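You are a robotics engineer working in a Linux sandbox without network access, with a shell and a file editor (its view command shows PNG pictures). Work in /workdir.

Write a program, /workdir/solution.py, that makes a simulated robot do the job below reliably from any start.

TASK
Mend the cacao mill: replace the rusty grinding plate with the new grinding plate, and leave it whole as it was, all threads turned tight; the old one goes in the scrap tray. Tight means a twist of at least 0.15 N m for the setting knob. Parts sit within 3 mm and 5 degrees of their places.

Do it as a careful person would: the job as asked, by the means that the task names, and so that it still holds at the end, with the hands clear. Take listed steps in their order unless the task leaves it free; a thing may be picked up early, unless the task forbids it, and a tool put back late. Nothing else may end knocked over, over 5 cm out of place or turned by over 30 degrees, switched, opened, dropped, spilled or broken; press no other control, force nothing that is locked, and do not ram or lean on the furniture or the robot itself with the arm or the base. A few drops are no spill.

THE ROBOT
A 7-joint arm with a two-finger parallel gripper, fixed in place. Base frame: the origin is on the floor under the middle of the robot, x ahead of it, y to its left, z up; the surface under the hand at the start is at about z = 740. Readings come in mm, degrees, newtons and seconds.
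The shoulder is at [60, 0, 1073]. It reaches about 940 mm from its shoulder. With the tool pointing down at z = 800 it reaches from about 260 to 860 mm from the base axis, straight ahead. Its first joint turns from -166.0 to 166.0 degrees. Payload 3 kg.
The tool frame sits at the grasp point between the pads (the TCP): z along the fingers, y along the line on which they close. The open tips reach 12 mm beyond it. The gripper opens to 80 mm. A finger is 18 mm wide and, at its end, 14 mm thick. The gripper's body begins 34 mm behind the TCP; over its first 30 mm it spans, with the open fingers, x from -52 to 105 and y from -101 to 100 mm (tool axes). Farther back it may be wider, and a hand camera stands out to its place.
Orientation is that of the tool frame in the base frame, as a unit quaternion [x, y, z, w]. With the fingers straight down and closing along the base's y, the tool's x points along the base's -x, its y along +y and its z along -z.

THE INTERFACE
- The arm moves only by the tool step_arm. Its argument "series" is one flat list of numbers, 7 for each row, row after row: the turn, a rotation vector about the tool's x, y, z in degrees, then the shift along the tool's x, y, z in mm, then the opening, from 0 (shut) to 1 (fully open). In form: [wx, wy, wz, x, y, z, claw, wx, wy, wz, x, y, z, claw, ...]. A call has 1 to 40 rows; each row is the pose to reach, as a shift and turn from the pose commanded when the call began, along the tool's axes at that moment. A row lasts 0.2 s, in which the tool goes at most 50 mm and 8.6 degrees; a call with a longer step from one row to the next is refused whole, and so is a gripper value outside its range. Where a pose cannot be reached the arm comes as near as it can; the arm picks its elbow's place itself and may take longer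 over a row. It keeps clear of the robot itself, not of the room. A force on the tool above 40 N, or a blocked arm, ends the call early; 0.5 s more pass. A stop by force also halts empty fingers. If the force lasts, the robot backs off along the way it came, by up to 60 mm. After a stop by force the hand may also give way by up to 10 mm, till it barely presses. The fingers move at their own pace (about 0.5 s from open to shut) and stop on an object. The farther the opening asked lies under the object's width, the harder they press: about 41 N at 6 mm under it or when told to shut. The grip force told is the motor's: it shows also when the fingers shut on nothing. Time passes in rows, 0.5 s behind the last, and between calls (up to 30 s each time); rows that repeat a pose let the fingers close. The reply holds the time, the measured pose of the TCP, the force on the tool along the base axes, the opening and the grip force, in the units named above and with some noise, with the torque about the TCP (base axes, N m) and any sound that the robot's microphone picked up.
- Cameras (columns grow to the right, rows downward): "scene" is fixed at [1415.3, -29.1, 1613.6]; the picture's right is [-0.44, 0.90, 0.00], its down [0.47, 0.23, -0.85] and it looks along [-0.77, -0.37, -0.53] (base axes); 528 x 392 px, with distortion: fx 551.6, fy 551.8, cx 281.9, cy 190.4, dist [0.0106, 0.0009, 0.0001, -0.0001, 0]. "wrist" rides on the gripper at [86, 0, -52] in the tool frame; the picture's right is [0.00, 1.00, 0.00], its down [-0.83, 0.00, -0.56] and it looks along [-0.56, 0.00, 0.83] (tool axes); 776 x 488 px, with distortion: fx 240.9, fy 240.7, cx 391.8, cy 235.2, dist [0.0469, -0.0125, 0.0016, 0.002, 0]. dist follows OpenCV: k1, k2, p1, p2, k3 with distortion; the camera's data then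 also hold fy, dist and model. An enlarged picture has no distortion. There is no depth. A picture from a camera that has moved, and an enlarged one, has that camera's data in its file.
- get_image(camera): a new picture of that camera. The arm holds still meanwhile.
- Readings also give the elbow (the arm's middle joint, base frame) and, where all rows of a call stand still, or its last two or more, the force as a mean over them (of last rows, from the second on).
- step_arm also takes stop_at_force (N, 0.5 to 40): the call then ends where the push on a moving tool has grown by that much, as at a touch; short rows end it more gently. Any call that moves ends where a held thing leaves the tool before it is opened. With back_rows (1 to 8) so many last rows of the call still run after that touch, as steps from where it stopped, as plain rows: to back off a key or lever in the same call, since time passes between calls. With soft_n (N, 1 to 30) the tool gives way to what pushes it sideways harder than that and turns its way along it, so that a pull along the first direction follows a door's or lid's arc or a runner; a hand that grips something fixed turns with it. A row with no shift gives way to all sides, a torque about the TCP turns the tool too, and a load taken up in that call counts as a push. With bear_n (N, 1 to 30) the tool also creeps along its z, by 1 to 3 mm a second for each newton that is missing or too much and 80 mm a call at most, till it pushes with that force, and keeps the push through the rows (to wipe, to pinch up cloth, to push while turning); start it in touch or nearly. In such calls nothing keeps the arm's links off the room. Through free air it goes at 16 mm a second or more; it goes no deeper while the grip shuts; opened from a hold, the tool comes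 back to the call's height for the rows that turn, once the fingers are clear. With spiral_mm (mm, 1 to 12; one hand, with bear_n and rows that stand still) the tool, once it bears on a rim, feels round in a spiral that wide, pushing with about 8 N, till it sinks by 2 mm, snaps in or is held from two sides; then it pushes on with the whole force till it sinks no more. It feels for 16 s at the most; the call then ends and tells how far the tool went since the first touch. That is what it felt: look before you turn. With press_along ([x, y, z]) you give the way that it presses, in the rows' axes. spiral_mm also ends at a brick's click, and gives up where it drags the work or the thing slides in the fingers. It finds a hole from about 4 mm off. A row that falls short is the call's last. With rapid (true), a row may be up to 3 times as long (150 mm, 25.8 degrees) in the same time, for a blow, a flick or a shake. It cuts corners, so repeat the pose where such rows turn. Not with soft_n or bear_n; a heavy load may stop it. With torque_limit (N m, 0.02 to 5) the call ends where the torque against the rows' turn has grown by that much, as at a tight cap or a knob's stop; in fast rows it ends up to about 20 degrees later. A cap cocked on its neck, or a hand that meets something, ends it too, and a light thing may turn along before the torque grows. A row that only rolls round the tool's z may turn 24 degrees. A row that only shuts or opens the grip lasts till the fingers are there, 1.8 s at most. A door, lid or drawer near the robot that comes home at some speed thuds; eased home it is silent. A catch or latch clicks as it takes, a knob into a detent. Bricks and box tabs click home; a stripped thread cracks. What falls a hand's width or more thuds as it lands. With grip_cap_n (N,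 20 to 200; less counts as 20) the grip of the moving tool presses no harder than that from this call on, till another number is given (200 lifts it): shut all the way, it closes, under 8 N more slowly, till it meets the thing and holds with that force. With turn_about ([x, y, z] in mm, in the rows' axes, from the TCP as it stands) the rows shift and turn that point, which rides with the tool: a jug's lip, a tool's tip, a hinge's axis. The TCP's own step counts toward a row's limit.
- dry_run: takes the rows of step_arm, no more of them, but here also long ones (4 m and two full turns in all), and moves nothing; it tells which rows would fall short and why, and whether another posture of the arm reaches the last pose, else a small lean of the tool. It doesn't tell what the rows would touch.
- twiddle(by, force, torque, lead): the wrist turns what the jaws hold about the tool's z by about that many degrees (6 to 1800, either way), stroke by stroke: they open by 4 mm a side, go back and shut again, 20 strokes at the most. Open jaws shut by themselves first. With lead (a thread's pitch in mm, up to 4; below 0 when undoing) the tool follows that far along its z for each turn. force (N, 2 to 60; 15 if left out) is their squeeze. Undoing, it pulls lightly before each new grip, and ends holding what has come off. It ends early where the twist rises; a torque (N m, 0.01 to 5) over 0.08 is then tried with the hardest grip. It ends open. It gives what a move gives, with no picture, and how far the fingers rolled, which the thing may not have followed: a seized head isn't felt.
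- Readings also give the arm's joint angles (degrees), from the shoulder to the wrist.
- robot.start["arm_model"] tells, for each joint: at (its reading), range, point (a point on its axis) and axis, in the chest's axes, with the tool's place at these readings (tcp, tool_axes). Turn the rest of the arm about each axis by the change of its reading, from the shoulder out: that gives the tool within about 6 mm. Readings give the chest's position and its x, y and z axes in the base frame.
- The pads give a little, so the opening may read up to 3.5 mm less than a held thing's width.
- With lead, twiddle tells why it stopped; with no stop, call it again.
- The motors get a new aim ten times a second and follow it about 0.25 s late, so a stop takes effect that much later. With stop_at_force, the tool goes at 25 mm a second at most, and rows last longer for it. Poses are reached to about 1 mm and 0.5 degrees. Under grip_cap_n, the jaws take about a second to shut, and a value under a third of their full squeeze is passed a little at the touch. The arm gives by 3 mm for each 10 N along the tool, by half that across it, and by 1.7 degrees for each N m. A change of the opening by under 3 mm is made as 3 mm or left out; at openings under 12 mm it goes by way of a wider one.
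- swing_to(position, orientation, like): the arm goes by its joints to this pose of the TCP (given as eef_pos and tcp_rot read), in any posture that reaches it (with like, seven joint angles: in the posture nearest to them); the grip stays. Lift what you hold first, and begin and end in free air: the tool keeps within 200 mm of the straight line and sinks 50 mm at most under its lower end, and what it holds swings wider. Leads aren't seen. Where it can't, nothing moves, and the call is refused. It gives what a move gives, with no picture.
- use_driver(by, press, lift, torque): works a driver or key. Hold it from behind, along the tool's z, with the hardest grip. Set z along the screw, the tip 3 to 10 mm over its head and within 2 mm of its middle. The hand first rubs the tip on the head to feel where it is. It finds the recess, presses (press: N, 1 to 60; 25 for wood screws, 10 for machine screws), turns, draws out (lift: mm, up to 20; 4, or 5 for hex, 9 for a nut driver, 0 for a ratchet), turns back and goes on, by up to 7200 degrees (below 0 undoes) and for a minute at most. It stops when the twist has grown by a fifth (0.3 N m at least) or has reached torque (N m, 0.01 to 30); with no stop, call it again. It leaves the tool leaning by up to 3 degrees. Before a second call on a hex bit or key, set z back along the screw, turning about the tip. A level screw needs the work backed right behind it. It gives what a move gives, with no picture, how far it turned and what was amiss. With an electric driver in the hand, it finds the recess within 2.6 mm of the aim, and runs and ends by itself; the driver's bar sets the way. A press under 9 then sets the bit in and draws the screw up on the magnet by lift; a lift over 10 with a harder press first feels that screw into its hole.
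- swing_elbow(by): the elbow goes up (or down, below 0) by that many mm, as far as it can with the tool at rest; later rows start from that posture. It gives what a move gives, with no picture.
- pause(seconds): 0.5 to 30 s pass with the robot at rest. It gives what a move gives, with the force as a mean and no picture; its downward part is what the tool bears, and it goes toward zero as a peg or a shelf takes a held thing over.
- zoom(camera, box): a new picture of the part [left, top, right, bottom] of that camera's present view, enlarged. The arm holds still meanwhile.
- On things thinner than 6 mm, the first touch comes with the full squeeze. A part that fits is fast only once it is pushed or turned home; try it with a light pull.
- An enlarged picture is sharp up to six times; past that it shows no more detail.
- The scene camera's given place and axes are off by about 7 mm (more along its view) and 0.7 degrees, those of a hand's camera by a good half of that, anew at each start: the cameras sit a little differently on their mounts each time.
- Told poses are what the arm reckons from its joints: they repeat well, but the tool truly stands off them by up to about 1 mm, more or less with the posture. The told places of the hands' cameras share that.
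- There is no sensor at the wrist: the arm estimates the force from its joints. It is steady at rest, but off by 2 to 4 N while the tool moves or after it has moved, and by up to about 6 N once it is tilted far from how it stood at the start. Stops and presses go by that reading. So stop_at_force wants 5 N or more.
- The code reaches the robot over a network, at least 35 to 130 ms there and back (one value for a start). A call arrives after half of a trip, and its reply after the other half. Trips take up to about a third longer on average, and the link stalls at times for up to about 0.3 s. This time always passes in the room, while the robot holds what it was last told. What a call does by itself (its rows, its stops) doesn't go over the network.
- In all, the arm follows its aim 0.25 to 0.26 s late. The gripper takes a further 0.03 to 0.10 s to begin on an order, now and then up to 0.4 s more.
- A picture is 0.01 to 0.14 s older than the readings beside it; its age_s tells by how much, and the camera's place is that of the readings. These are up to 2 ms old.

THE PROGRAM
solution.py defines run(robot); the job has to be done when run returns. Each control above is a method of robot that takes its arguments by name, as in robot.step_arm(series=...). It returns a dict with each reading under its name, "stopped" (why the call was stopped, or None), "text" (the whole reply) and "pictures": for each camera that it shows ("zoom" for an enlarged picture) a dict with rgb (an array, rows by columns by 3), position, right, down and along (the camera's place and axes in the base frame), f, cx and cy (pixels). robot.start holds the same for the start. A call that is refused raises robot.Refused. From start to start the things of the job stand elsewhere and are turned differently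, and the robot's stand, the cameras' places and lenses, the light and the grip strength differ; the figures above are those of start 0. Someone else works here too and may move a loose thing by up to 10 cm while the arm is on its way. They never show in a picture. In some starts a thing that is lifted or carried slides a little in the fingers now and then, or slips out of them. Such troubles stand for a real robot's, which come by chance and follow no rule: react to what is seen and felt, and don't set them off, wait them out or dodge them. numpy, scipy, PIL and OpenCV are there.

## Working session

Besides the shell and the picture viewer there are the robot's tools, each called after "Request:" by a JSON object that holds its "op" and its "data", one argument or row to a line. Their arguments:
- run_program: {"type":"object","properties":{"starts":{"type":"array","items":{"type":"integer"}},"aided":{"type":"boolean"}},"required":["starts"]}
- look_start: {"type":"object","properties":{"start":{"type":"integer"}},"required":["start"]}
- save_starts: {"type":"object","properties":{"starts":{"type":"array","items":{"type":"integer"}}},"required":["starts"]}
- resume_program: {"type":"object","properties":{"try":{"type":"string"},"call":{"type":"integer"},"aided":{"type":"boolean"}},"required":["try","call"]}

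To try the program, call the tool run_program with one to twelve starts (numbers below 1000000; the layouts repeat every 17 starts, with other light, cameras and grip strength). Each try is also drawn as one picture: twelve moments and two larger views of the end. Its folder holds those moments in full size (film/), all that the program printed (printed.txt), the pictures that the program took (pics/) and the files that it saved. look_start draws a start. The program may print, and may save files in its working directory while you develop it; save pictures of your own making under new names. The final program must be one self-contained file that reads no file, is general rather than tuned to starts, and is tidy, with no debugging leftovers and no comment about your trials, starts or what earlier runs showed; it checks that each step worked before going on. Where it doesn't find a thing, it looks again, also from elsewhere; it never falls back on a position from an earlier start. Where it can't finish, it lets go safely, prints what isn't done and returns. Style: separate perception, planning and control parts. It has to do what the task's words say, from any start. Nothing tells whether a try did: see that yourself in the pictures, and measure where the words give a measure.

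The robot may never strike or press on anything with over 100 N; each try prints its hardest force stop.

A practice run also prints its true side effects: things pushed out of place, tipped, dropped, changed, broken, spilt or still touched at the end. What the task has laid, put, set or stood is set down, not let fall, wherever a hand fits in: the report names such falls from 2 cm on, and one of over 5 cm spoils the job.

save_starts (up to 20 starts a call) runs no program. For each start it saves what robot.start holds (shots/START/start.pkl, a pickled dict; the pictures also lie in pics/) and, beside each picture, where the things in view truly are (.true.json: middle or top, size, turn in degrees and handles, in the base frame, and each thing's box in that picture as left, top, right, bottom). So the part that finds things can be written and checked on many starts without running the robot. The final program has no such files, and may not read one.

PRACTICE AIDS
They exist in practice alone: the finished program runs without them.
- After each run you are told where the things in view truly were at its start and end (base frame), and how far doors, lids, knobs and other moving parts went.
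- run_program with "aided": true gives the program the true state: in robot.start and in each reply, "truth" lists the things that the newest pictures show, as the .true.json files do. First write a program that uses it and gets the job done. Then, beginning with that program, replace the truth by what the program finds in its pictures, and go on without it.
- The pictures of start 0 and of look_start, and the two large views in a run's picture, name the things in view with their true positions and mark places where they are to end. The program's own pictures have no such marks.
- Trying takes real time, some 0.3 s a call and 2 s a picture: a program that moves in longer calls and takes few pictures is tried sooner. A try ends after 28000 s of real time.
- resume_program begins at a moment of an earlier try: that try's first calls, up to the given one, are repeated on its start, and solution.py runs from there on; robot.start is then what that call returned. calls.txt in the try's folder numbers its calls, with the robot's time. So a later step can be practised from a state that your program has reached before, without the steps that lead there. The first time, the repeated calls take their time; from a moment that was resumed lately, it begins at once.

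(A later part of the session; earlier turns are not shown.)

Request:
{"op": "run_program", "data": {
  "starts": [686,687,688,689,690,691,692,693,694,695,696,697]
}}

```text
start 686: the program ran to its end; ended at 802 s after 363 calls; force stops 0; side effects: none; picture: runs/097_start686/film.png
truly, at the start (base frame, mm): grinding plate middle [462.0, 527.0, 760.0], turned -168.0 degrees; mill runner middle [699.0, 409.0, 851.0], turned 135.0 degrees; copper hopper middle [699.0, 409.0, 850.0], turned 135.0 degrees; mill crank middle [670.0, 437.0, 898.0], turned 135.0 degrees; setting knob middle [699.0, 409.0, 905.0], turned 135.0 degrees; rusty grinding plate middle [699.0, 409.0, 806.0], turned 135.0 degrees; scrap top [529.0, 635.0, 756.0], turned 135.0 degrees; leaflet middle [479.0, 147.0, 873.0], turned 143.0 degrees
truly, at the end (base frame, mm): grinding plate middle [699.0, 409.0, 806.0], turned -45.0 degrees; mill runner middle [698.0, 409.0, 851.0], turned 137.0 degrees; copper hopper middle [697.0, 408.0, 850.0], turned 137.0 degrees; mill crank middle [670.0, 436.0, 899.0], turned 135.0 degrees; setting knob middle [699.0, 409.0, 904.0], turned -62.0 degrees; rusty grinding plate middle [518.0, 644.0, 764.0], turned 160.0 degrees; scrap top [529.0, 635.0, 756.0], turned 135.0 degrees; cacao mill stand middle [699.0, 409.0, 830.0], turned 135.0 degrees; cacao mill work board middle [727.0, 437.0, 746.0], turned 135.0 degrees; leaflet middle [479.0, 147.0, 873.0], turned 143.0 degrees; scrap tray middle [529.0, 635.0, 762.0], turned 135.0 degrees
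Done: find the mill, the tray and the new plate
Done: unscrew the setting knob
Done: take off the crank
Done: take off the runner and hopper
Done: put the rusty plate in the scrap tray
Done: fit the new plate
Done: fit the runner and hopper
Done: fit the crank
Done: screw the setting knob tight
Done: see that the rusty plate is still in the tray

start 687: the program ran to its end; ended at 717 s after 360 calls; force stops 0; side effects: none; picture: runs/097_start687/film.png
truly, at the start (base frame, mm): grinding plate middle [737.0, 449.0, 760.0], turned -161.0 degrees; mill runner middle [503.0, 581.0, 851.0], turned -45.0 degrees; copper hopper middle [503.0, 581.0, 850.0], turned -45.0 degrees; mill crank middle [532.0, 553.0, 898.0], turned -45.0 degrees; setting knob middle [503.0, 581.0, 905.0], turned -45.0 degrees; rusty grinding plate middle [503.0, 581.0, 806.0], turned -45.0 degrees; scrap top [673.0, 355.0, 756.0], turned -45.0 degrees
truly, at the end (base frame, mm): grinding plate middle [504.0, 582.0, 806.0], turned 135.0 degrees; mill runner middle [504.0, 582.0, 851.0], turned -43.0 degrees; copper hopper middle [504.0, 583.0, 850.0], turned -43.0 degrees; mill crank middle [533.0, 554.0, 897.0], turned -43.0 degrees; setting knob middle [479.0, 695.0, 765.0], turned -179.0 degrees; rusty grinding plate middle [662.0, 368.0, 764.0], turned -50.0 degrees; scrap top [673.0, 355.0, 756.0], turned -45.0 degrees; cacao mill stand middle [503.0, 582.0, 830.0], turned -45.0 degrees; cacao mill work board middle [475.0, 553.0, 746.0], turned -45.0 degrees; leaflet middle [790.0, 717.0, 873.0], turned -37.0 degrees; scrap tray middle [673.0, 355.0, 762.0], turned -45.0 degrees
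Done: find the mill, the tray and the new plate
Done: unscrew the setting knob
Done: take off the crank
Done: take off the runner and hopper
Done: put the rusty plate in the scrap tray
Done: fit the new plate
Done: fit the runner and hopper
Done: fit the crank
Setback: the setting knob slipped out of the fingers
Setback: no clear way to take the setting knob
Setback: no clear way to take the setting knob
Setback: no clear way to take the setting knob
Setback: no clear way to take the setting knob
Setback: no clear way to take the setting knob
Setback: no clear way to take the setting knob
Setback: no clear way to take the setting knob
Stopped: too many setbacks
Not done: screw the setting knob tight; see that the rusty plate is still in the tray

start 688: the program ran to its end; ended at 778 s after 356 calls; force stops 0; side effects: none; picture: runs/097_start688/film.png
truly, at the start (base frame, mm): grinding plate middle [370.0, 575.0, 760.0], turned 169.0 degrees; mill runner middle [150.0, 652.0, 851.0], turned -45.0 degrees; copper hopper middle [150.0, 652.0, 850.0], turned -45.0 degrees; mill crank middle [178.0, 624.0, 898.0], turned -45.0 degrees; setting knob middle [150.0, 652.0, 905.0], turned -45.0 degrees; rusty grinding plate middle [150.0, 652.0, 806.0], turned -45.0 degrees; scrap top [320.0, 426.0, 756.0], turned -45.0 degrees
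truly, at the end (base frame, mm): grinding plate middle [150.0, 653.0, 806.0], turned -135.0 degrees; mill runner middle [150.0, 653.0, 851.0], turned -44.0 degrees; copper hopper middle [150.0, 653.0, 850.0], turned -44.0 degrees; mill crank middle [177.0, 625.0, 899.0], turned -46.0 degrees; setting knob middle [150.0, 652.0, 904.0], turned 119.0 degrees; rusty grinding plate middle [308.0, 439.0, 764.0], turned -40.0 degrees; scrap top [320.0, 426.0, 756.0], turned -45.0 degrees; cacao mill stand middle [150.0, 652.0, 830.0], turned -45.0 degrees; cacao mill work board middle [121.0, 624.0, 746.0], turned -45.0 degrees; scrap tray middle [320.0, 426.0, 762.0], turned -45.0 degrees
Done: find the mill, the tray and the new plate
Done: unscrew the setting knob
Done: take off the crank
Done: take off the runner and hopper
Done: put the rusty plate in the scrap tray
Done: fit the new plate
Done: fit the runner and hopper
Done: fit the crank
Done: screw the setting knob tight
Done: see that the rusty plate is still in the tray

start 689: the program ran to its end; ended at 834 s after 379 calls; force stops 0; side effects: none; picture: runs/097_start689/film.png
truly, at the start (base frame, mm): grinding plate middle [687.0, -93.0, 760.0], turned 46.0 degrees; mill runner middle [793.0, 133.0, 851.0], turned -135.0 degrees; copper hopper middle [793.0, 133.0, 850.0], turned -135.0 degrees; mill crank middle [765.0, 105.0, 898.0], turned -135.0 degrees; setting knob middle [793.0, 133.0, 905.0], turned -135.0 degrees; rusty grinding plate middle [793.0, 133.0, 806.0], turned -135.0 degrees; scrap top [567.0, -37.0, 756.0], turned -135.0 degrees
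truly, at the end (base frame, mm): grinding plate middle [793.0, 132.0, 806.0], turned 45.0 degrees; mill runner middle [794.0, 133.0, 851.0], turned -134.0 degrees; copper hopper middle [794.0, 133.0, 850.0], turned -134.0 degrees; mill crank middle [766.0, 106.0, 899.0], turned -136.0 degrees; setting knob middle [793.0, 133.0, 904.0], turned 164.0 degrees; rusty grinding plate middle [579.0, -27.0, 764.0], turned 160.0 degrees; scrap top [567.0, -37.0, 756.0], turned -135.0 degrees; cacao mill stand middle [793.0, 133.0, 830.0], turned -135.0 degrees; cacao mill work board middle [765.0, 161.0, 746.0], turned -135.0 degrees; leaflet middle [998.0, -9.0, 873.0], turned -137.0 degrees; scrap tray middle [567.0, -37.0, 762.0], turned -135.0 degrees
Done: find the mill, the tray and the new plate
Done: unscrew the setting knob
Done: take off the crank
Done: take off the runner and hopper
Done: put the rusty plate in the scrap tray
Done: fit the new plate
Done: fit the runner and hopper
Done: fit the crank
Done: screw the setting knob tight
Done: see that the rusty plate is still in the tray

start 690: the program ran to its end; ended at 780 s after 363 calls; force stops 0; side effects: none; picture: runs/097_start690/film.png
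truly, at the start (base frame, mm): grinding plate middle [650.0, 174.0, 760.0], turned 161.0 degrees; mill runner middle [717.0, 305.0, 851.0], turned -90.0 degrees; copper hopper middle [717.0, 305.0, 850.0], turned -90.0 degrees; mill crank middle [717.0, 265.0, 898.0], turned -90.0 degrees; setting knob middle [717.0, 305.0, 905.0], turned -90.0 degrees; rusty grinding plate middle [717.0, 305.0, 806.0], turned -90.0 degrees; scrap top [764.0, 140.0, 756.0], turned 86.0 degrees
truly, at the end (base frame, mm): grinding plate middle [716.0, 306.0, 806.0], turned -180.0 degrees; mill runner middle [716.0, 304.0, 851.0], turned -89.0 degrees; copper hopper middle [716.0, 304.0, 850.0], turned -88.0 degrees; mill crank middle [716.0, 265.0, 899.0], turned -91.0 degrees; setting knob middle [717.0, 305.0, 904.0], turned 76.0 degrees; rusty grinding plate middle [763.0, 139.0, 764.0], turned 71.0 degrees; scrap top [764.0, 140.0, 756.0], turned 86.0 degrees; cacao mill stand middle [717.0, 305.0, 830.0], turned -90.0 degrees; cacao mill work board middle [677.0, 305.0, 746.0], turned -90.0 degrees; scrap tray middle [764.0, 140.0, 762.0], turned 86.0 degrees
Done: find the mill, the tray and the new plate
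Done: unscrew the setting knob
Done: take off the crank
Done: take off the runner and hopper
Done: put the rusty plate in the scrap tray
Done: fit the new plate
Done: fit the runner and hopper
Done: fit the crank
Done: screw the setting knob tight
Done: see that the rusty plate is still in the tray

start 691: the program ran to its end; ended at 858 s after 375 calls; force stops 0; side effects: none; picture: runs/097_start691/film.png
truly, at the start (base frame, mm): grinding plate middle [469.0, -568.0, 760.0], turned -136.0 degrees; mill runner middle [705.0, -467.0, 851.0], turned 180.0 degrees; copper hopper middle [705.0, -467.0, 850.0], turned 180.0 degrees; mill crank middle [665.0, -467.0, 898.0], turned -180.0 degrees; setting knob middle [705.0, -467.0, 905.0], turned -180.0 degrees; rusty grinding plate middle [705.0, -467.0, 806.0], turned 180.0 degrees; scrap top [425.0, -427.0, 756.0], turned -180.0 degrees
truly, at the end (base frame, mm): grinding plate middle [701.0, -469.0, 806.0], turned -93.0 degrees; mill runner middle [701.0, -469.0, 851.0], turned 179.0 degrees; copper hopper middle [701.0, -469.0, 850.0], turned 179.0 degrees; mill crank middle [662.0, -467.0, 899.0], turned 177.0 degrees; setting knob middle [701.0, -468.0, 904.0], turned 31.0 degrees; rusty grinding plate middle [441.0, -427.0, 764.0], turned 110.0 degrees; scrap top [425.0, -427.0, 756.0], turned 180.0 degrees; cacao mill stand middle [701.0, -468.0, 830.0], turned 177.0 degrees; cacao mill work board middle [705.0, -427.0, 746.0], turned -180.0 degrees; scrap tray middle [425.0, -427.0, 762.0], turned 180.0 degrees; leaflet middle [702.0, -780.0, 873.0], turned 168.0 degrees
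Done: find the mill, the tray and the new plate
Done: unscrew the setting knob
Done: take off the crank
Done: take off the runner and hopper
Done: put the rusty plate in the scrap tray
Done: fit the new plate
Done: fit the runner and hopper
Done: fit the crank
Done: screw the setting knob tight
Done: see that the rusty plate is still in the tray

start 692: the program ran to its end; ended at 936 s after 449 calls; force stops 0; side effects: none; picture: runs/097_start692/film.png
truly, at the start (base frame, mm): grinding plate middle [136.0, 629.0, 760.0], turned 111.0 degrees; mill runner middle [8.0, 723.0, 851.0], turned -45.0 degrees; copper hopper middle [8.0, 723.0, 850.0], turned -45.0 degrees; mill crank middle [37.0, 694.0, 898.0], turned -45.0 degrees; setting knob middle [8.0, 723.0, 905.0], turned -45.0 degrees; rusty grinding plate middle [8.0, 723.0, 806.0], turned -45.0 degrees; scrap top [178.0, 496.0, 756.0], turned -45.0 degrees; folded teal t-shirt middle [375.0, 279.0, 771.0], turned -44.0 degrees; folded white t-shirt middle [372.0, 280.0, 750.0], turned -46.0 degrees; scrap tray middle [178.0, 496.0, 762.0], turned -45.0 degrees; yellow t-shirt middle [538.0, 466.0, 768.0], its own corners (two of the hem, then the upper outer ends) [[481.0, 434.0, 742.0], [563.0, 393.0, 742.0], [603.0, 395.0, 741.0], [449.0, 493.0, 741.0]], the middle of its top edge [623.0, 522.0, 742.0], 20% lying open
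truly, at the end (base frame, mm): grinding plate middle [9.0, 722.0, 806.0], turned 134.0 degrees; mill runner middle [9.0, 722.0, 851.0], turned -44.0 degrees; copper hopper middle [8.0, 722.0, 850.0], turned -45.0 degrees; mill crank middle [35.0, 694.0, 899.0], turned -47.0 degrees; setting knob middle [9.0, 721.0, 904.0], turned -120.0 degrees; rusty grinding plate middle [190.0, 508.0, 764.0], turned -10.0 degrees; scrap top [178.0, 497.0, 756.0], turned -45.0 degrees; cacao mill stand middle [9.0, 721.0, 830.0], turned -45.0 degrees; cacao mill work board middle [-20.0, 694.0, 746.0], turned -45.0 degrees
Done: find the mill, the tray and the new plate
Done: unscrew the setting knob
Done: take off the crank
Done: take off the runner and hopper
Done: put the rusty plate in the scrap tray
Setback: the new plate slipped out of the fingers
Done: fit the new plate
Done: fit the runner and hopper
Done: fit the crank
Done: screw the setting knob tight
Done: see that the rusty plate is still in the tray

start 693: the program ran to its end; ended at 864 s after 393 calls; force stops 0; side effects: none; picture: runs/097_start693/film.png
truly, at the start (base frame, mm): grinding plate middle [438.0, -428.0, 760.0], turned -122.0 degrees; mill runner middle [605.0, -467.0, 851.0], turned -180.0 degrees; copper hopper middle [605.0, -467.0, 850.0], turned 180.0 degrees; mill crank middle [565.0, -467.0, 898.0], turned 180.0 degrees; setting knob middle [605.0, -467.0, 905.0], turned -180.0 degrees; rusty grinding plate middle [605.0, -467.0, 806.0], turned 180.0 degrees; scrap top [415.0, -580.0, 756.0], turned -151.0 degrees; folded teal t-shirt middle [32.0, -413.0, 771.0], turned -179.0 degrees
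truly, at the end (base frame, mm): grinding plate middle [604.0, -466.0, 806.0], turned -90.0 degrees; mill runner middle [605.0, -466.0, 851.0], turned -178.0 degrees; copper hopper middle [604.0, -466.0, 850.0], turned -179.0 degrees; mill crank middle [566.0, -466.0, 899.0], turned 180.0 degrees; setting knob middle [605.0, -467.0, 904.0], turned 131.0 degrees; rusty grinding plate middle [399.0, -588.0, 764.0], turned -20.0 degrees; scrap top [415.0, -580.0, 756.0], turned -151.0 degrees; cacao mill stand middle [605.0, -467.0, 830.0], turned -180.0 degrees; cacao mill work board middle [605.0, -427.0, 746.0], turned 180.0 degrees; scrap tray middle [415.0, -580.0, 762.0], turned -151.0 degrees
Done: find the mill, the tray and the new plate
Done: unscrew the setting knob
Done: take off the crank
Done: take off the runner and hopper
Done: put the rusty plate in the scrap tray
Done: fit the new plate
Done: fit the runner and hopper
Done: fit the crank
Done: screw the setting knob tight
Done: see that the rusty plate is still in the tray

start 694: the program ran to its end; ended at 867 s after 392 calls; force stops 0; side effects: none; picture: runs/097_start694/film.png
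truly, at the start (base frame, mm): grinding plate middle [766.0, -83.0, 757.0], turned 50.0 degrees; mill runner middle [758.0, 98.0, 851.0], turned -135.0 degrees; copper hopper middle [758.0, 98.0, 850.0], turned -135.0 degrees; mill crank middle [730.0, 69.0, 898.0], turned -135.0 degrees; setting knob middle [758.0, 98.0, 905.0], turned -135.0 degrees; rusty grinding plate middle [758.0, 98.0, 806.0], turned -135.0 degrees; scrap top [532.0, -72.0, 756.0], turned -135.0 degrees; scrap tray middle [532.0, -72.0, 762.0], turned -135.0 degrees
truly, at the end (base frame, mm): grinding plate middle [758.0, 98.0, 806.0], turned 45.0 degrees; mill runner middle [757.0, 97.0, 851.0], turned -133.0 degrees; copper hopper middle [757.0, 97.0, 850.0], turned -133.0 degrees; mill crank middle [730.0, 70.0, 899.0], turned -136.0 degrees; setting knob middle [757.0, 97.0, 904.0], turned 167.0 degrees; rusty grinding plate middle [543.0, -62.0, 764.0], turned 180.0 degrees; scrap top [532.0, -72.0, 756.0], turned -135.0 degrees; cacao mill stand middle [757.0, 97.0, 830.0], turned -135.0 degrees; cacao mill work board middle [730.0, 126.0, 746.0], turned -135.0 degrees; leaflet middle [884.0, -184.0, 873.0], turned -131.0 degrees; scrap tray middle [532.0, -72.0, 762.0], turned -135.0 degrees
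Done: find the mill, the tray and the new plate
Done: unscrew the setting knob
Done: take off the crank
Done: take off the runner and hopper
Done: put the rusty plate in the scrap tray
Done: fit the new plate
Done: fit the runner and hopper
Done: fit the crank
Done: screw the setting knob tight
Done: see that the rusty plate is still in the tray

start 695: the program ran to its end; ended at 835 s after 387 calls; force stops 0; side effects: none; picture: runs/097_start695/film.png
truly, at the start (base frame, mm): grinding plate middle [570.0, -486.0, 760.0], turned 84.0 degrees; mill runner middle [705.0, -467.0, 851.0], turned 180.0 degrees; copper hopper middle [705.0, -467.0, 850.0], turned -180.0 degrees; mill crank middle [665.0, -467.0, 898.0], turned 180.0 degrees; setting knob middle [705.0, -467.0, 905.0], turned -180.0 degrees; rusty grinding plate middle [705.0, -467.0, 806.0], turned 180.0 degrees; scrap top [425.0, -427.0, 756.0], turned -180.0 degrees; scrap tray middle [425.0, -427.0, 762.0], turned -180.0 degrees; folded teal t-shirt middle [132.0, -413.0, 771.0], turned -179.0 degrees
truly, at the end (base frame, mm): grinding plate middle [706.0, -468.0, 806.0], turned 90.0 degrees; mill runner middle [705.0, -468.0, 851.0], turned -179.0 degrees; copper hopper middle [705.0, -468.0, 850.0], turned -179.0 degrees; mill crank middle [666.0, -467.0, 899.0], turned 179.0 degrees; setting knob middle [705.0, -467.0, 904.0], turned 155.0 degrees; rusty grinding plate middle [441.0, -428.0, 764.0], turned 129.0 degrees; scrap top [425.0, -427.0, 756.0], turned -180.0 degrees; cacao mill stand middle [705.0, -467.0, 830.0], turned -180.0 degrees; cacao mill work board middle [705.0, -427.0, 746.0], turned -180.0 degrees; leaflet middle [651.0, -744.0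, 873.0], turned 175.0 degrees; scrap tray middle [425.0, -427.0, 762.0], turned -180.0 degrees
Done: find the mill, the tray and the new plate
Done: unscrew the setting knob
Done: take off the crank
Done: take off the runner and hopper
Done: put the rusty plate in the scrap tray
Done: fit the new plate
Done: fit the runner and hopper
Done: fit the crank
Done: screw the setting knob tight
Done: see that the rusty plate is still in the tray

start 696: the program ran to its end; ended at 823 s after 365 calls; force stops 0; side effects: none; picture: runs/097_start696/film.png
truly, at the start (base frame, mm): grinding plate middle [783.0, -74.0, 760.0], turned -179.0 degrees; mill runner middle [829.0, 98.0, 851.0], turned -135.0 degrees; copper hopper middle [829.0, 98.0, 850.0], turned -135.0 degrees; mill crank middle [800.0, 69.0, 898.0], turned -135.0 degrees; setting knob middle [829.0, 98.0, 905.0], turned -135.0 degrees; rusty grinding plate middle [829.0, 98.0, 806.0], turned -135.0 degrees; scrap top [602.0, -72.0, 756.0], turned -135.0 degrees; folded teal t-shirt middle [385.0, -269.0, 771.0], turned -134.0 degrees; folded white t-shirt middle [386.0, -266.0, 750.0], turned -136.0 degrees
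truly, at the end (base frame, mm): grinding plate middle [829.0, 98.0, 806.0], turned -135.0 degrees; mill runner middle [829.0, 97.0, 851.0], turned -133.0 degrees; copper hopper middle [828.0, 97.0, 850.0], turned -133.0 degrees; mill crank middle [801.0, 69.0, 899.0], turned -135.0 degrees; setting knob middle [829.0, 98.0, 904.0], turned 180.0 degrees; rusty grinding plate middle [613.0, -61.0, 764.0], turned -170.0 degrees; scrap top [603.0, -72.0, 756.0], turned -135.0 degrees; cacao mill stand middle [829.0, 98.0, 830.0], turned -135.0 degrees; cacao mill work board middle [800.0, 126.0, 746.0], turned -135.0 degrees; leaflet middle [977.0, -164.0, 873.0], turned -123.0 degrees; scrap tray middle [603.0, -72.0, 762.0], turned -135.0 degrees
Done: find the mill, the tray and the new plate
Done: unscrew the setting knob
Done: take off the crank
Done: take off the runner and hopper
Done: put the rusty plate in the scrap tray
Done: fit the new plate
Done: fit the runner and hopper
Done: fit the crank
Done: screw the setting knob tight
Done: see that the rusty plate is still in the tray

start 697: the program ran to its end; ended at 853 s after 398 calls; force stops 0; side effects: none; picture: runs/097_start697/film.png
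truly, at the start (base frame, mm): grinding plate middle [469.0, -557.0, 760.0], turned -30.0 degrees; mill runner middle [605.0, -467.0, 851.0], turned 180.0 degrees; copper hopper middle [605.0, -467.0, 850.0], turned 180.0 degrees; mill crank middle [565.0, -467.0, 898.0], turned 180.0 degrees; setting knob middle [605.0, -467.0, 905.0], turned -180.0 degrees; rusty grinding plate middle [605.0, -467.0, 806.0], turned 180.0 degrees; scrap top [325.0, -427.0, 756.0], turned -180.0 degrees; folded teal t-shirt middle [32.0, -413.0, 771.0], turned -179.0 degrees
truly, at the end (base frame, mm): grinding plate middle [606.0, -467.0, 806.0], turned 0.0 degrees; mill runner middle [605.0, -468.0, 851.0], turned -179.0 degrees; copper hopper middle [606.0, -468.0, 850.0], turned -179.0 degrees; mill crank middle [566.0, -467.0, 899.0], turned 179.0 degrees; setting knob middle [605.0, -467.0, 904.0], turned 88.0 degrees; rusty grinding plate middle [341.0, -427.0, 764.0], turned 140.0 degrees; scrap top [325.0, -427.0, 756.0], turned 180.0 degrees; cacao mill stand middle [605.0, -467.0, 830.0], turned 180.0 degrees; cacao mill work board middle [605.0, -427.0, 746.0], turned -180.0 degrees
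Done: find the mill, the tray and the new plate
Done: unscrew the setting knob
Done: take off the crank
Done: take off the runner and hopper
Done: put the rusty plate in the scrap tray
Done: fit the new plate
Done: fit the runner and hopper
Done: fit the crank
Done: screw the setting knob tight
Done: see that the rusty plate is still in the tray
```

```bash
cd /workdir; rm -rf dev/src_097; cp -r dev/src dev/src_097; cp solution.py /tmp/solution_097.py; ls runs/097_start687 runs/097_start687/pics | tail -30; tail -40 runs/097_start687/calls.txt | cut -c1-200
```

```text
372_zoom.json
372_zoom.png
373_zoom.json
373_zoom.png
374_zoom.json
374_zoom.png
377_wrist.json
377_wrist.png
378_zoom.json
378_zoom.png
379_zoom.json
379_zoom.png
380_zoom.json
380_zoom.png
381_zoom.json
381_zoom.png
382_zoom.json
382_zoom.png
386_wrist.json
386_wrist.png
387_zoom.json
387_zoom.png
388_zoom.json
388_zoom.png
389_zoom.json
389_zoom.png
390_zoom.json
390_zoom.png
391_zoom.json
391_zoom.png
321 655.8 s zoom
322 656.0 s zoom
323 656.4 s zoom
324 656.7 s zoom
325 665.6 s step_arm
326 666.5 s step_arm
327 666.6 s get_image
328 666.8 s zoom
329 667.0 s zoom
330 667.3 s zoom
331 667.5 s zoom
332 667.9 s zoom
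333 675.8 s step_arm
334 676.8 s step_arm
335 676.8 s get_image
336 677.0 s zoom
337 677.2 s zoom
338 677.5 s zoom
339 677.7 s zoom
340 678.0 s zoom
341 687.5 s step_arm
342 688.5 s step_arm
343 688.5 s get_image
344 688.7 s zoom
345 689.0 s zoom
346 689.3 s zoom
347 689.5 s zoom
348 689.8 s zoom
349 701.3 s step_arm
350 702.2 s step_arm
351 702.2 s get_image
352 702.4 s zoom
353 702.6 s zoom
354 702.9 s zoom
355 703.1 s zoom
356 703.5 s zoom
357 713.7 s step_arm
358 714.6 s step_arm
359 715.9 s step_arm
360 716.9 s step_arm
```

View /workdir/runs/097_start687/film.png

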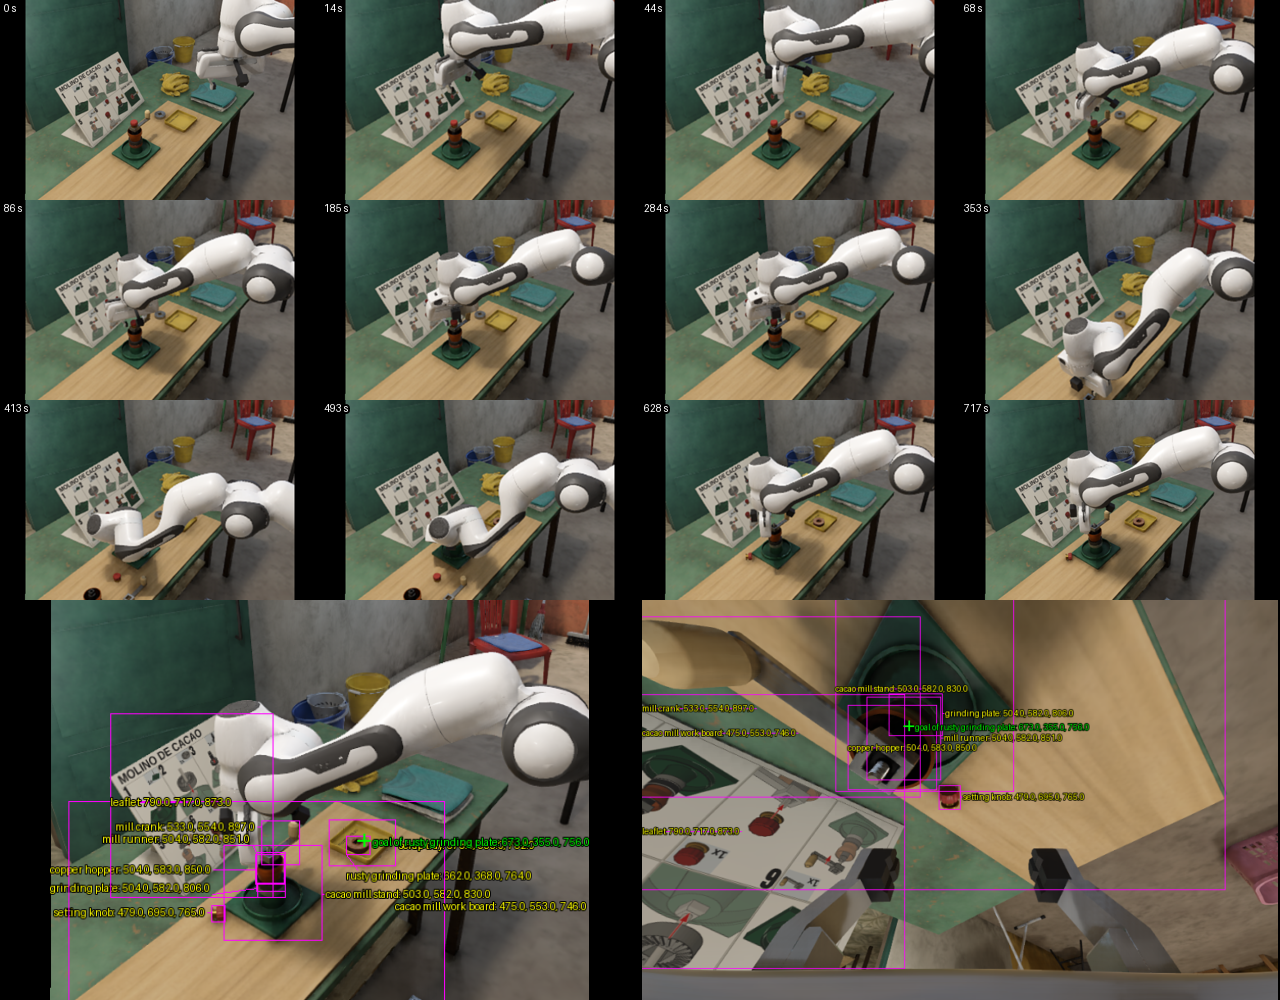

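```bash
cd /workdir; sed -n 1,335p dev/src/30_planning.py
```

```text
# =================================================================================================
# Planning
# =================================================================================================

def excess(values, scale):
    """A cost that grows with the square of what lies above zero."""
    return (np.maximum(0, values) / scale) ** 2


class Kinematics:
    """The arm's joints, from the robot's own model, and balls that cover its links."""

    HAND_LENGTH = 260.0

    # A mast rises from the robot's own stand.  An arm that lies behind it can only get to the front
    # by way of postures that back off from it, fold in over the shoulder, and unfold again.
    MAST = np.array([-157.0, 157.0, 0.0])
    CLEAR_OF_MAST = 100.0       # the bearing up to which the arm passes it freely
    ROUND_MAST = ((65, -45, 80, 105, 40, 90, 20), (120, -75, 30, 115, 25, 135, 0),
                  (75, -75, -25, 130, -20, 125, 0), (60, -25, 0, 125, 0, 80, 0))

    def __init__(self, start):
        model = start["arm_model"]
        origin, axes = np.array(start["chest position"]), np.array(start["chest axes"])
        self.at = np.array(model["at"], float)
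        self.low, self.high = np.array(model["range"], float).T
        self.points = origin + np.array(model["point"]) @ axes
        self.axes = unit(np.array(model["axis"]) @ axes)
        self.tool = Pose.of_tool(start)
        self.shoulder = self.points[0]

        elbow, wrist, flange = self.points[3], self.points[5], self.points[6]
        hinge, forearm, pitch, spin = self.axes[3:]
        balls = [(3, elbow + side * hinge, 62) for side in (-65, 0, 65)]
        balls += [(4, wrist - back * forearm, 58) for back in (200, 260, 320)]
        balls += [(4, wrist - back * forearm + side * pitch, 45)
                  for back in (0, 60, 120) for side in (-60, 0, 60)]
        balls += [(5, wrist, 55)] + [(5, flange - back * spin, 56) for back in (50, 100, 130)]
        self.ball_links, self.ball_centres, self.ball_radii = map(np.array, zip(*balls))

    def motions(self, joints):
        """How each link has moved from the model's posture, for rows of joint angles."""
        R, p = np.tile(np.eye(3), (len(joints), 1, 1)), np.zeros((len(joints), 3))
        links = []
        for point, axis, change in zip(self.points, self.axes, np.radians(joints - self.at).T):
            step = Rotation.from_rotvec(change[:, None] * axis).as_matrix()
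            p = p + np.einsum("nij,nj->ni", R, point - step @ point)
            R = R @ step
            links.append((R, p))
        return links

    def balls(self, joints):
        links = self.motions(joints)
        return np.stack([links[k][0] @ centre + links[k][1]
                         for k, centre in zip(self.ball_links, self.ball_centres)], axis=1)

    def tool_at(self, joints):
        R, p = self.motions(joints[None])[-1]
        return Pose(p[0], R[0]) @ self.tool

    def way_round_mast(self):
        """The postures that lead to the front, if the arm begins behind the mast."""
        wrist, forearm, pitch = self.points[5], self.axes[4], self.axes[5]
        web = wrist + 85 * pitch        # the forearm is cranked to one side
        if self.bearing(wrist) < self.CLEAR_OF_MAST or np.cross(self.MAST - web, forearm)[2] < 15:
            return []
        way = np.array(self.ROUND_MAST, float)
        return [way[0], *(step for a, b in zip(way, way[1:]) for step in np.linspace(a, b, 4)[1:])]

    def bearing(self, point):
        return azimuth(point - self.shoulder)

    def middle_yaw(self, point):
        """The tool's yaw at a point, with the last joint in the middle of its travel."""
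        return self.bearing(point) - (self.low[6] + self.high[6]) / 2

    def wound_yaw(self, pose):
        """The tool's yaw, counted within the travel of the last joint."""
        middle = self.middle_yaw(pose.p)
        return middle + wrap(pose.hand_angles[0] - middle)

    def solve(self, poses):
        """Elbow-up joint angles for the poses, and whether each one is reached.

        The hand begins upright and leans by degrees, which keeps the wrist from flipping.
        """
        wrists = np.array([pose @ (0, 0, -self.HAND_LENGTH) for pose in poses])
        angles = np.array([pose.hand_angles for pose in poses])
        joints = np.tile([0.0, 25, 0, 100, 0, 55, 0], (len(poses), 1))
        joints[:, 0] = [self.bearing(pose.p) for pose in poses]
        joints[:, 6] = joints[:, 0] - [self.wound_yaw(pose) for pose in poses]
        relaxing = np.array([0, 0, 0.3, 0, 0.08, 0, 0])
        for share in np.clip(np.linspace(-0.2, 2.0, 26), 0, 1):
            axes = turn("ZYX", angles * [1, -share, share]) @ turn("y", 180)
            goal = wrists + self.HAND_LENGTH * axes[:, :, 2]
            error, jacobian = self.linearise(joints, goal, axes)
            across = jacobian.transpose(0, 2, 1)
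            inverse = across @ np.linalg.inv(jacobian @ across + 1e-3 * np.eye(6))
            drift = -relaxing * np.radians(joints)
            error_left = error - np.einsum("nij,nj->ni", jacobian, drift)
            step = drift + np.einsum("nij,nj->ni", inverse, error_left)
            step /= np.maximum(1, np.abs(step).max(axis=1, keepdims=True) / 0.4)
            joints = np.clip(joints + np.degrees(step), self.low, self.high)
        return joints, np.linalg.norm(error, axis=1) < 0.012

    def linearise(self, joints, goal, axes):
        """The tool's error, with 300 mm counting as a radian, and how the joints change it."""
        links = self.motions(joints)
        R, p = links[-1]
        tcp = R @ self.tool.p + p
        twist = Rotation.from_matrix(axes @ (R @ self.tool.R).transpose(0, 2, 1)).as_rotvec()
        jacobian = np.zeros((len(joints), 6, 7))
        for k, (R, p) in enumerate(links):
            axis = R @ self.axes[k]
            jacobian[:, :3, k] = np.cross(axis, tcp - (R @ self.points[k] + p)) / 300
            jacobian[:, 3:, k] = axis
        return np.hstack([(goal - tcp) / 300, twist]), jacobian

    def strain(self, joints):
        """A cost for being near a joint's end or the mast, a stretched elbow, a straight wrist."""
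        room = np.minimum(joints - self.low, self.high - joints).min(axis=1)
        elbow, wrist = joints[:, 3], np.hypot(joints[:, 5], 0.25 * joints[:, 4])
        cost = excess(35 - room, 15) + excess(65 - elbow, 20) + excess(28 - wrist, 10)
        cost += (joints[:, 2] / 50) ** 2 + (joints[:, 4] / 120) ** 2
        cost += excess(joints[:, 0] - self.CLEAR_OF_MAST, 6)
        return np.where((room < 8) | (elbow < 31), np.inf, cost)


# Balls (x, y, z, radius in the tool frame) that cover the gripper's body and its camera.
BODY_BALLS = np.array(
    [(0, y, z, r) for y in range(-84, 85, 21) for z, r in ((-54, 21), (-78, 25), (-102, 30))]
    + [(-43, y, z, 12) for y in (-14, 0, 14) for z in (-54, -74)]
    + [(92, 0, -66, 21), (58, 0, -83, 12)], float)


def hand_balls(opening=FULL_OPENING):
    fingers = [(0, side * (opening / 2 + out), z, radius)
               for side in (-1, 1) for out, z, radius in ((5, 2, 12), (14, -20, 14))]
    return np.vstack([BODY_BALLS, fingers])


def body_bottom(hand):
    """The height of the lowest point of the gripper's body and camera."""
    return ((hand @ BODY_BALLS[:, :3])[:, 2] - BODY_BALLS[:, 3]).min()


def clearance(centres, radii, obstacles):
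    """The least gap between balls (rows of them, one row for a pose) and the obstacles."""
    gap = np.full(centres.shape[:-1], 1e3)
    for obstacle in obstacles:
        gap = np.minimum(gap, obstacle.distance(centres) - radii)
    return gap.min(axis=-1)


def hand_gaps(poses, balls, obstacles):
    return clearance(np.array([pose @ balls[:, :3] for pose in poses]), balls[:, 3], obstacles)


def cheapest(options, costs, purpose):
    if not np.isfinite(costs).any():
        raise NoWay(f"no clear way to {purpose}")
    return options[int(np.argmin(costs))]


class Planner:
    """Chooses grips, viewpoints, parking places and routes that are in reach and clear."""

    HAND_GAP, ARM_GAP, ROUTE_GAP = 3.0, 20.0, 22.0
    LEANS = (-45, 30)       # how far the hand may lean when it sets a part down
    AWKWARD = 12.0          # the cost from which a plate is better laid down and taken afresh

    def __init__(self, kinematics, bench):
        self.kinematics, self.bench = kinematics, bench

    # --- Costs ---

    def arm_gaps(self, joints):
        obstacles = [*self.bench.obstacles(), self.bench.table]
        return clearance(self.kinematics.balls(joints), self.kinematics.ball_radii, obstacles)

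    def costs(self, options, opening=FULL_OPENING, ignore=(), least_gap=HAND_GAP):
        """The cost of each option, a list of tool poses that all have to be taken."""
        poses = [pose for option in options for pose in option]
        joints, reached = self.kinematics.solve(poses)
        hand = hand_gaps(poses, hand_balls(opening), self.bench.obstacles(ignore))
        arm = self.arm_gaps(joints)
        cost = self.kinematics.strain(joints) + 20 / np.clip(hand, 1, 40) + excess(45 - arm, 12)
        cost[~reached | (hand < least_gap) | (arm < self.ARM_GAP)] = np.inf
        ends = np.cumsum([len(option) for option in options])
        return np.array([part.max() for part in np.split(cost, ends[:-1])])

    def elbow_sags(self, joints, pose):
        """Whether the arm has come near something that it would clear better with its elbow up."""
        gap, planned = self.arm_gaps(np.vstack([joints, self.kinematics.solve([pose])[0]]))
        return gap < min(90, planned - 8)

    def effort(self, poses, others):
        """A small cost for turning the hand between each pose and its counterpart, or one pose."""
        yaw = self.kinematics.wound_yaw
        others = itertools.repeat(others) if isinstance(others, Pose) else others
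        return np.array([abs(yaw(a) - yaw(b)) / 180 for a, b in zip(poses, others)])

    def handling(self, part, places, hands, opening=None, least_gap=HAND_GAP):
        """The cost of each hand pose that takes up, or lets go of, the part at its place."""
        bench = self.bench
        ignore = [RUNNER if part is HOPPER else part]
        if bench.on_spindle(places[0]):
            ignore += bench.mill
        options = [[hand, hand.raised(bench.headroom(part, place))]
                   for place, hand in zip(places, hands)]
        return self.costs(options, opening or part.opening, ignore, least_gap)

    # --- Where to look from ---

    def viewpoints(self, point, distance, count, now, used=(), leans=(-40, -20, 0, 15),
                   facing=None, loaded=False):
        """Tool poses that show a point clear of the fingers and their load, from unused sides."""
        if loaded:
            sights = [(-14, 30), (-14, -30)]
        else:
            sights = [(-18, 0), (-4, 0)] if distance < 400 else [(-18, 0)]
        poses = []
        for yaw, lean, sight in itertools.product(ANY_YAW, leans, sights):
            R = Pose.hand((0, 0, 0), yaw, lean).R
            poses.append(Pose(point - R @ (CAMERA_AT + distance * turn("yx", sight) @ UP), R))
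        costs = self.costs([[pose] for pose in poses]) + 0.3 * self.effort(poses, now)
        gaps = hand_gaps(poses, hand_balls(), self.bench.obstacles())
        costs[gaps < (100 if loaded else 30)] = np.inf
        if facing is not None:
            costs += [abs(wrap(pose.hand_angles[0] - facing)) / 30 for pose in poses]
        chosen = []
        for _ in range(count):
            repeats = [sum(3 * math.exp(-(pose.angle_to(other) / 70) ** 2)
                           for other in (*used, *chosen)) for pose in poses]
            chosen.append(cheapest(poses, costs + repeats, "look"))
        return sorted(chosen, key=self.kinematics.wound_yaw)

    # --- How to take hold ---

    def grip(self, part, now, seats=(), moves=0):
        """The best grip on an upright part, which also suits one of the seats; or None.

        The more `moves` a plate has had for the sake of a better grip, the less good it need be.
        """
        at = self.bench.where[part]
        if at.tilt > UPRIGHT or part in self.bench.fallen:
            return None
        hands = []
        for yaw, lean in itertools.product(part.grip_yaws, part.leans):
            rise = 0.1 * abs(lean) if part is RUNNER else 0     # keeps the tips off its shoulder
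            hands.append(Pose.hand(at @ (0, 0, part.grip_height + rise), at.yaw + yaw, lean))
        costs = self.handling(part, [at] * len(hands), hands) + 0.3 * self.effort(hands, now)
        costs += [abs(hand.hand_angles[1] - part.leans[0]) / 15 for hand in hands]
        if part is CRANK:
            costs[1] += 1       # rather with its arm on the camera's side
        later = []
        for seat in seats:
            fitting = [seat @ at.inverse() @ hand for hand in hands]
            later.append(self.handling(part, [seat] * len(hands), fitting)
                         + self.effort(hands, fitting))
        if later:
            costs += np.min(later, axis=0)
        limit = self.AWKWARD if part is NEW_PLATE and not self.bench.on_spindle(at) else np.inf
        return hands[int(costs.argmin())] if costs.min() < limit * (1 + moves) else None

    def any_grip(self, part, at):
        """A grip that serves to lay a fallen, tilted or awkwardly placed part down afresh."""
        height = part.grip_height - 2 if part in PLATES else part.grip_height
        places = [((0, 0, height), part.grip_yaws, 0)]
        places += [(handle, ANY_YAW, 2) for handle in part.handles]
        floor, hands, costs = part.bottom(at), [], []

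        @functools.cache
        def leaning(lean):
            """The cost of a lean; the rusty plate has to reach the tray with it."""
            hold, cost = Pose.hand((0, 0, height), 0, lean).inverse(), math.hypot(1, lean / 10)
            return cost + (min(self.tray_places(hold)[1].min(), 30) if part is OLD_PLATE else 0)

        for (point, yaws, cost), lean in itertools.product(places, range(-180, 180, 5)):
            for hand in (at @ Pose.hand(point, yaw, lean) for yaw in yaws):
                yaw, slant, roll = hand.hand_angles
                if abs(slant) >= 62 or abs(roll) >= 15:
                    continue
                for short in (0, 6):
                    grip = Pose.hand(hand @ (0, 0, -short), yaw, slant)
                    tips = grip @ [(-9, 0, 12), (9, 0, 12)]
                    grip = grip.raised(max(0, floor + 1.5 - tips[:, 2].min()))
                    if body_bottom(grip) > floor + 5:
                        hands.append(grip)
                        costs.append(cost + short + leaning(lean) + abs(roll) / 3)
        if hands:
            costs += self.handling(part, [at] * len(hands), hands, part.opening - 10, least_gap=0)
        return cheapest(hands, costs, f"take the {part.name}")

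    def pinch(self, now):
        """A grip on the seated hopper's rim, with the gripper's body just clear of the spindle."""
        runner = self.bench.where[RUNNER]
        rim = np.r_[runner.p[:2], self.bench.level + SPINDLE_TOP + 3 - FINGER_LENGTH]
        hands = [Pose.hand(rim, yaw, lean) for yaw in ANY_YAW for lean in (0, 10, -10)]
        costs = self.handling(HOPPER, [runner] * len(hands), hands) + self.effort(hands, now)
        costs += [abs(hand.hand_angles[1]) / 10 for hand in hands]
        return cheapest(hands, costs, "centre the hopper")

    def righting(self, at):
        """The grip on the toppled hopper, and the angle by which to swing it up."""
        lying = Pose(at.p, turn("ZY", (azimuth(at.R[:, 2]), at.tilt)))
        options = [(lying @ Pose.hand((0, 0, 48), yaw, lean * way), at.tilt - left)
                   for yaw, way in ((0, 1), (180, -1)) for lean in range(30, 101, 10)
                   for left in (0, 10, 20, 30)]
        paths = [self.swing(at, grip, angle, 4) for grip, angle in options]
        costs = self.costs([[path[0].raised(Bench.HOVER), *path] for path in paths],
                           ignore=(RUNNER,))
        costs += [excess(at.tilt - angle, 12) for _, angle in options]
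        costs[[min(map(body_bottom, path)) < TOPPLED.bottom(at) + 8 for path in paths]] = np.inf
        return cheapest(options, costs, "stand the runner up")

    @staticmethod
    def swing(at, grip, angle, count):
        """Hand poses that swing the toppled hopper up, about the rim of the runner's foot."""
        toward = azimuth(at.R[:, 2])
        foot = at.p + turn("ZY", (toward, at.tilt)) @ (28, 0, -3)
        return [Pose(foot + 10 * share * UP, tipped(toward, -angle * share)) @ grip.shifted(-foot)
                for share in np.linspace(0, 1, count)]

    # --- Where to set down ---

    def attitude(self, part, hold):
        """The most upright pose that the hand can give the held part on a level top at z = 0."""
        lean = math.degrees(math.atan2(-hold.R[0, 2], -hold.R[2, 2]))
        pose = Pose(R=hold.R.T @ turn("y", lean - np.clip(lean, *self.LEANS)) @ hold.R)
        return pose.raised(-part.bottom(pose))

    def parking(self, part, now, hold, taken=()):
        """A free place on the board for the held part, out of the way of the work."""
        at, attitude = now @ hold, self.attitude(part, hold)
```

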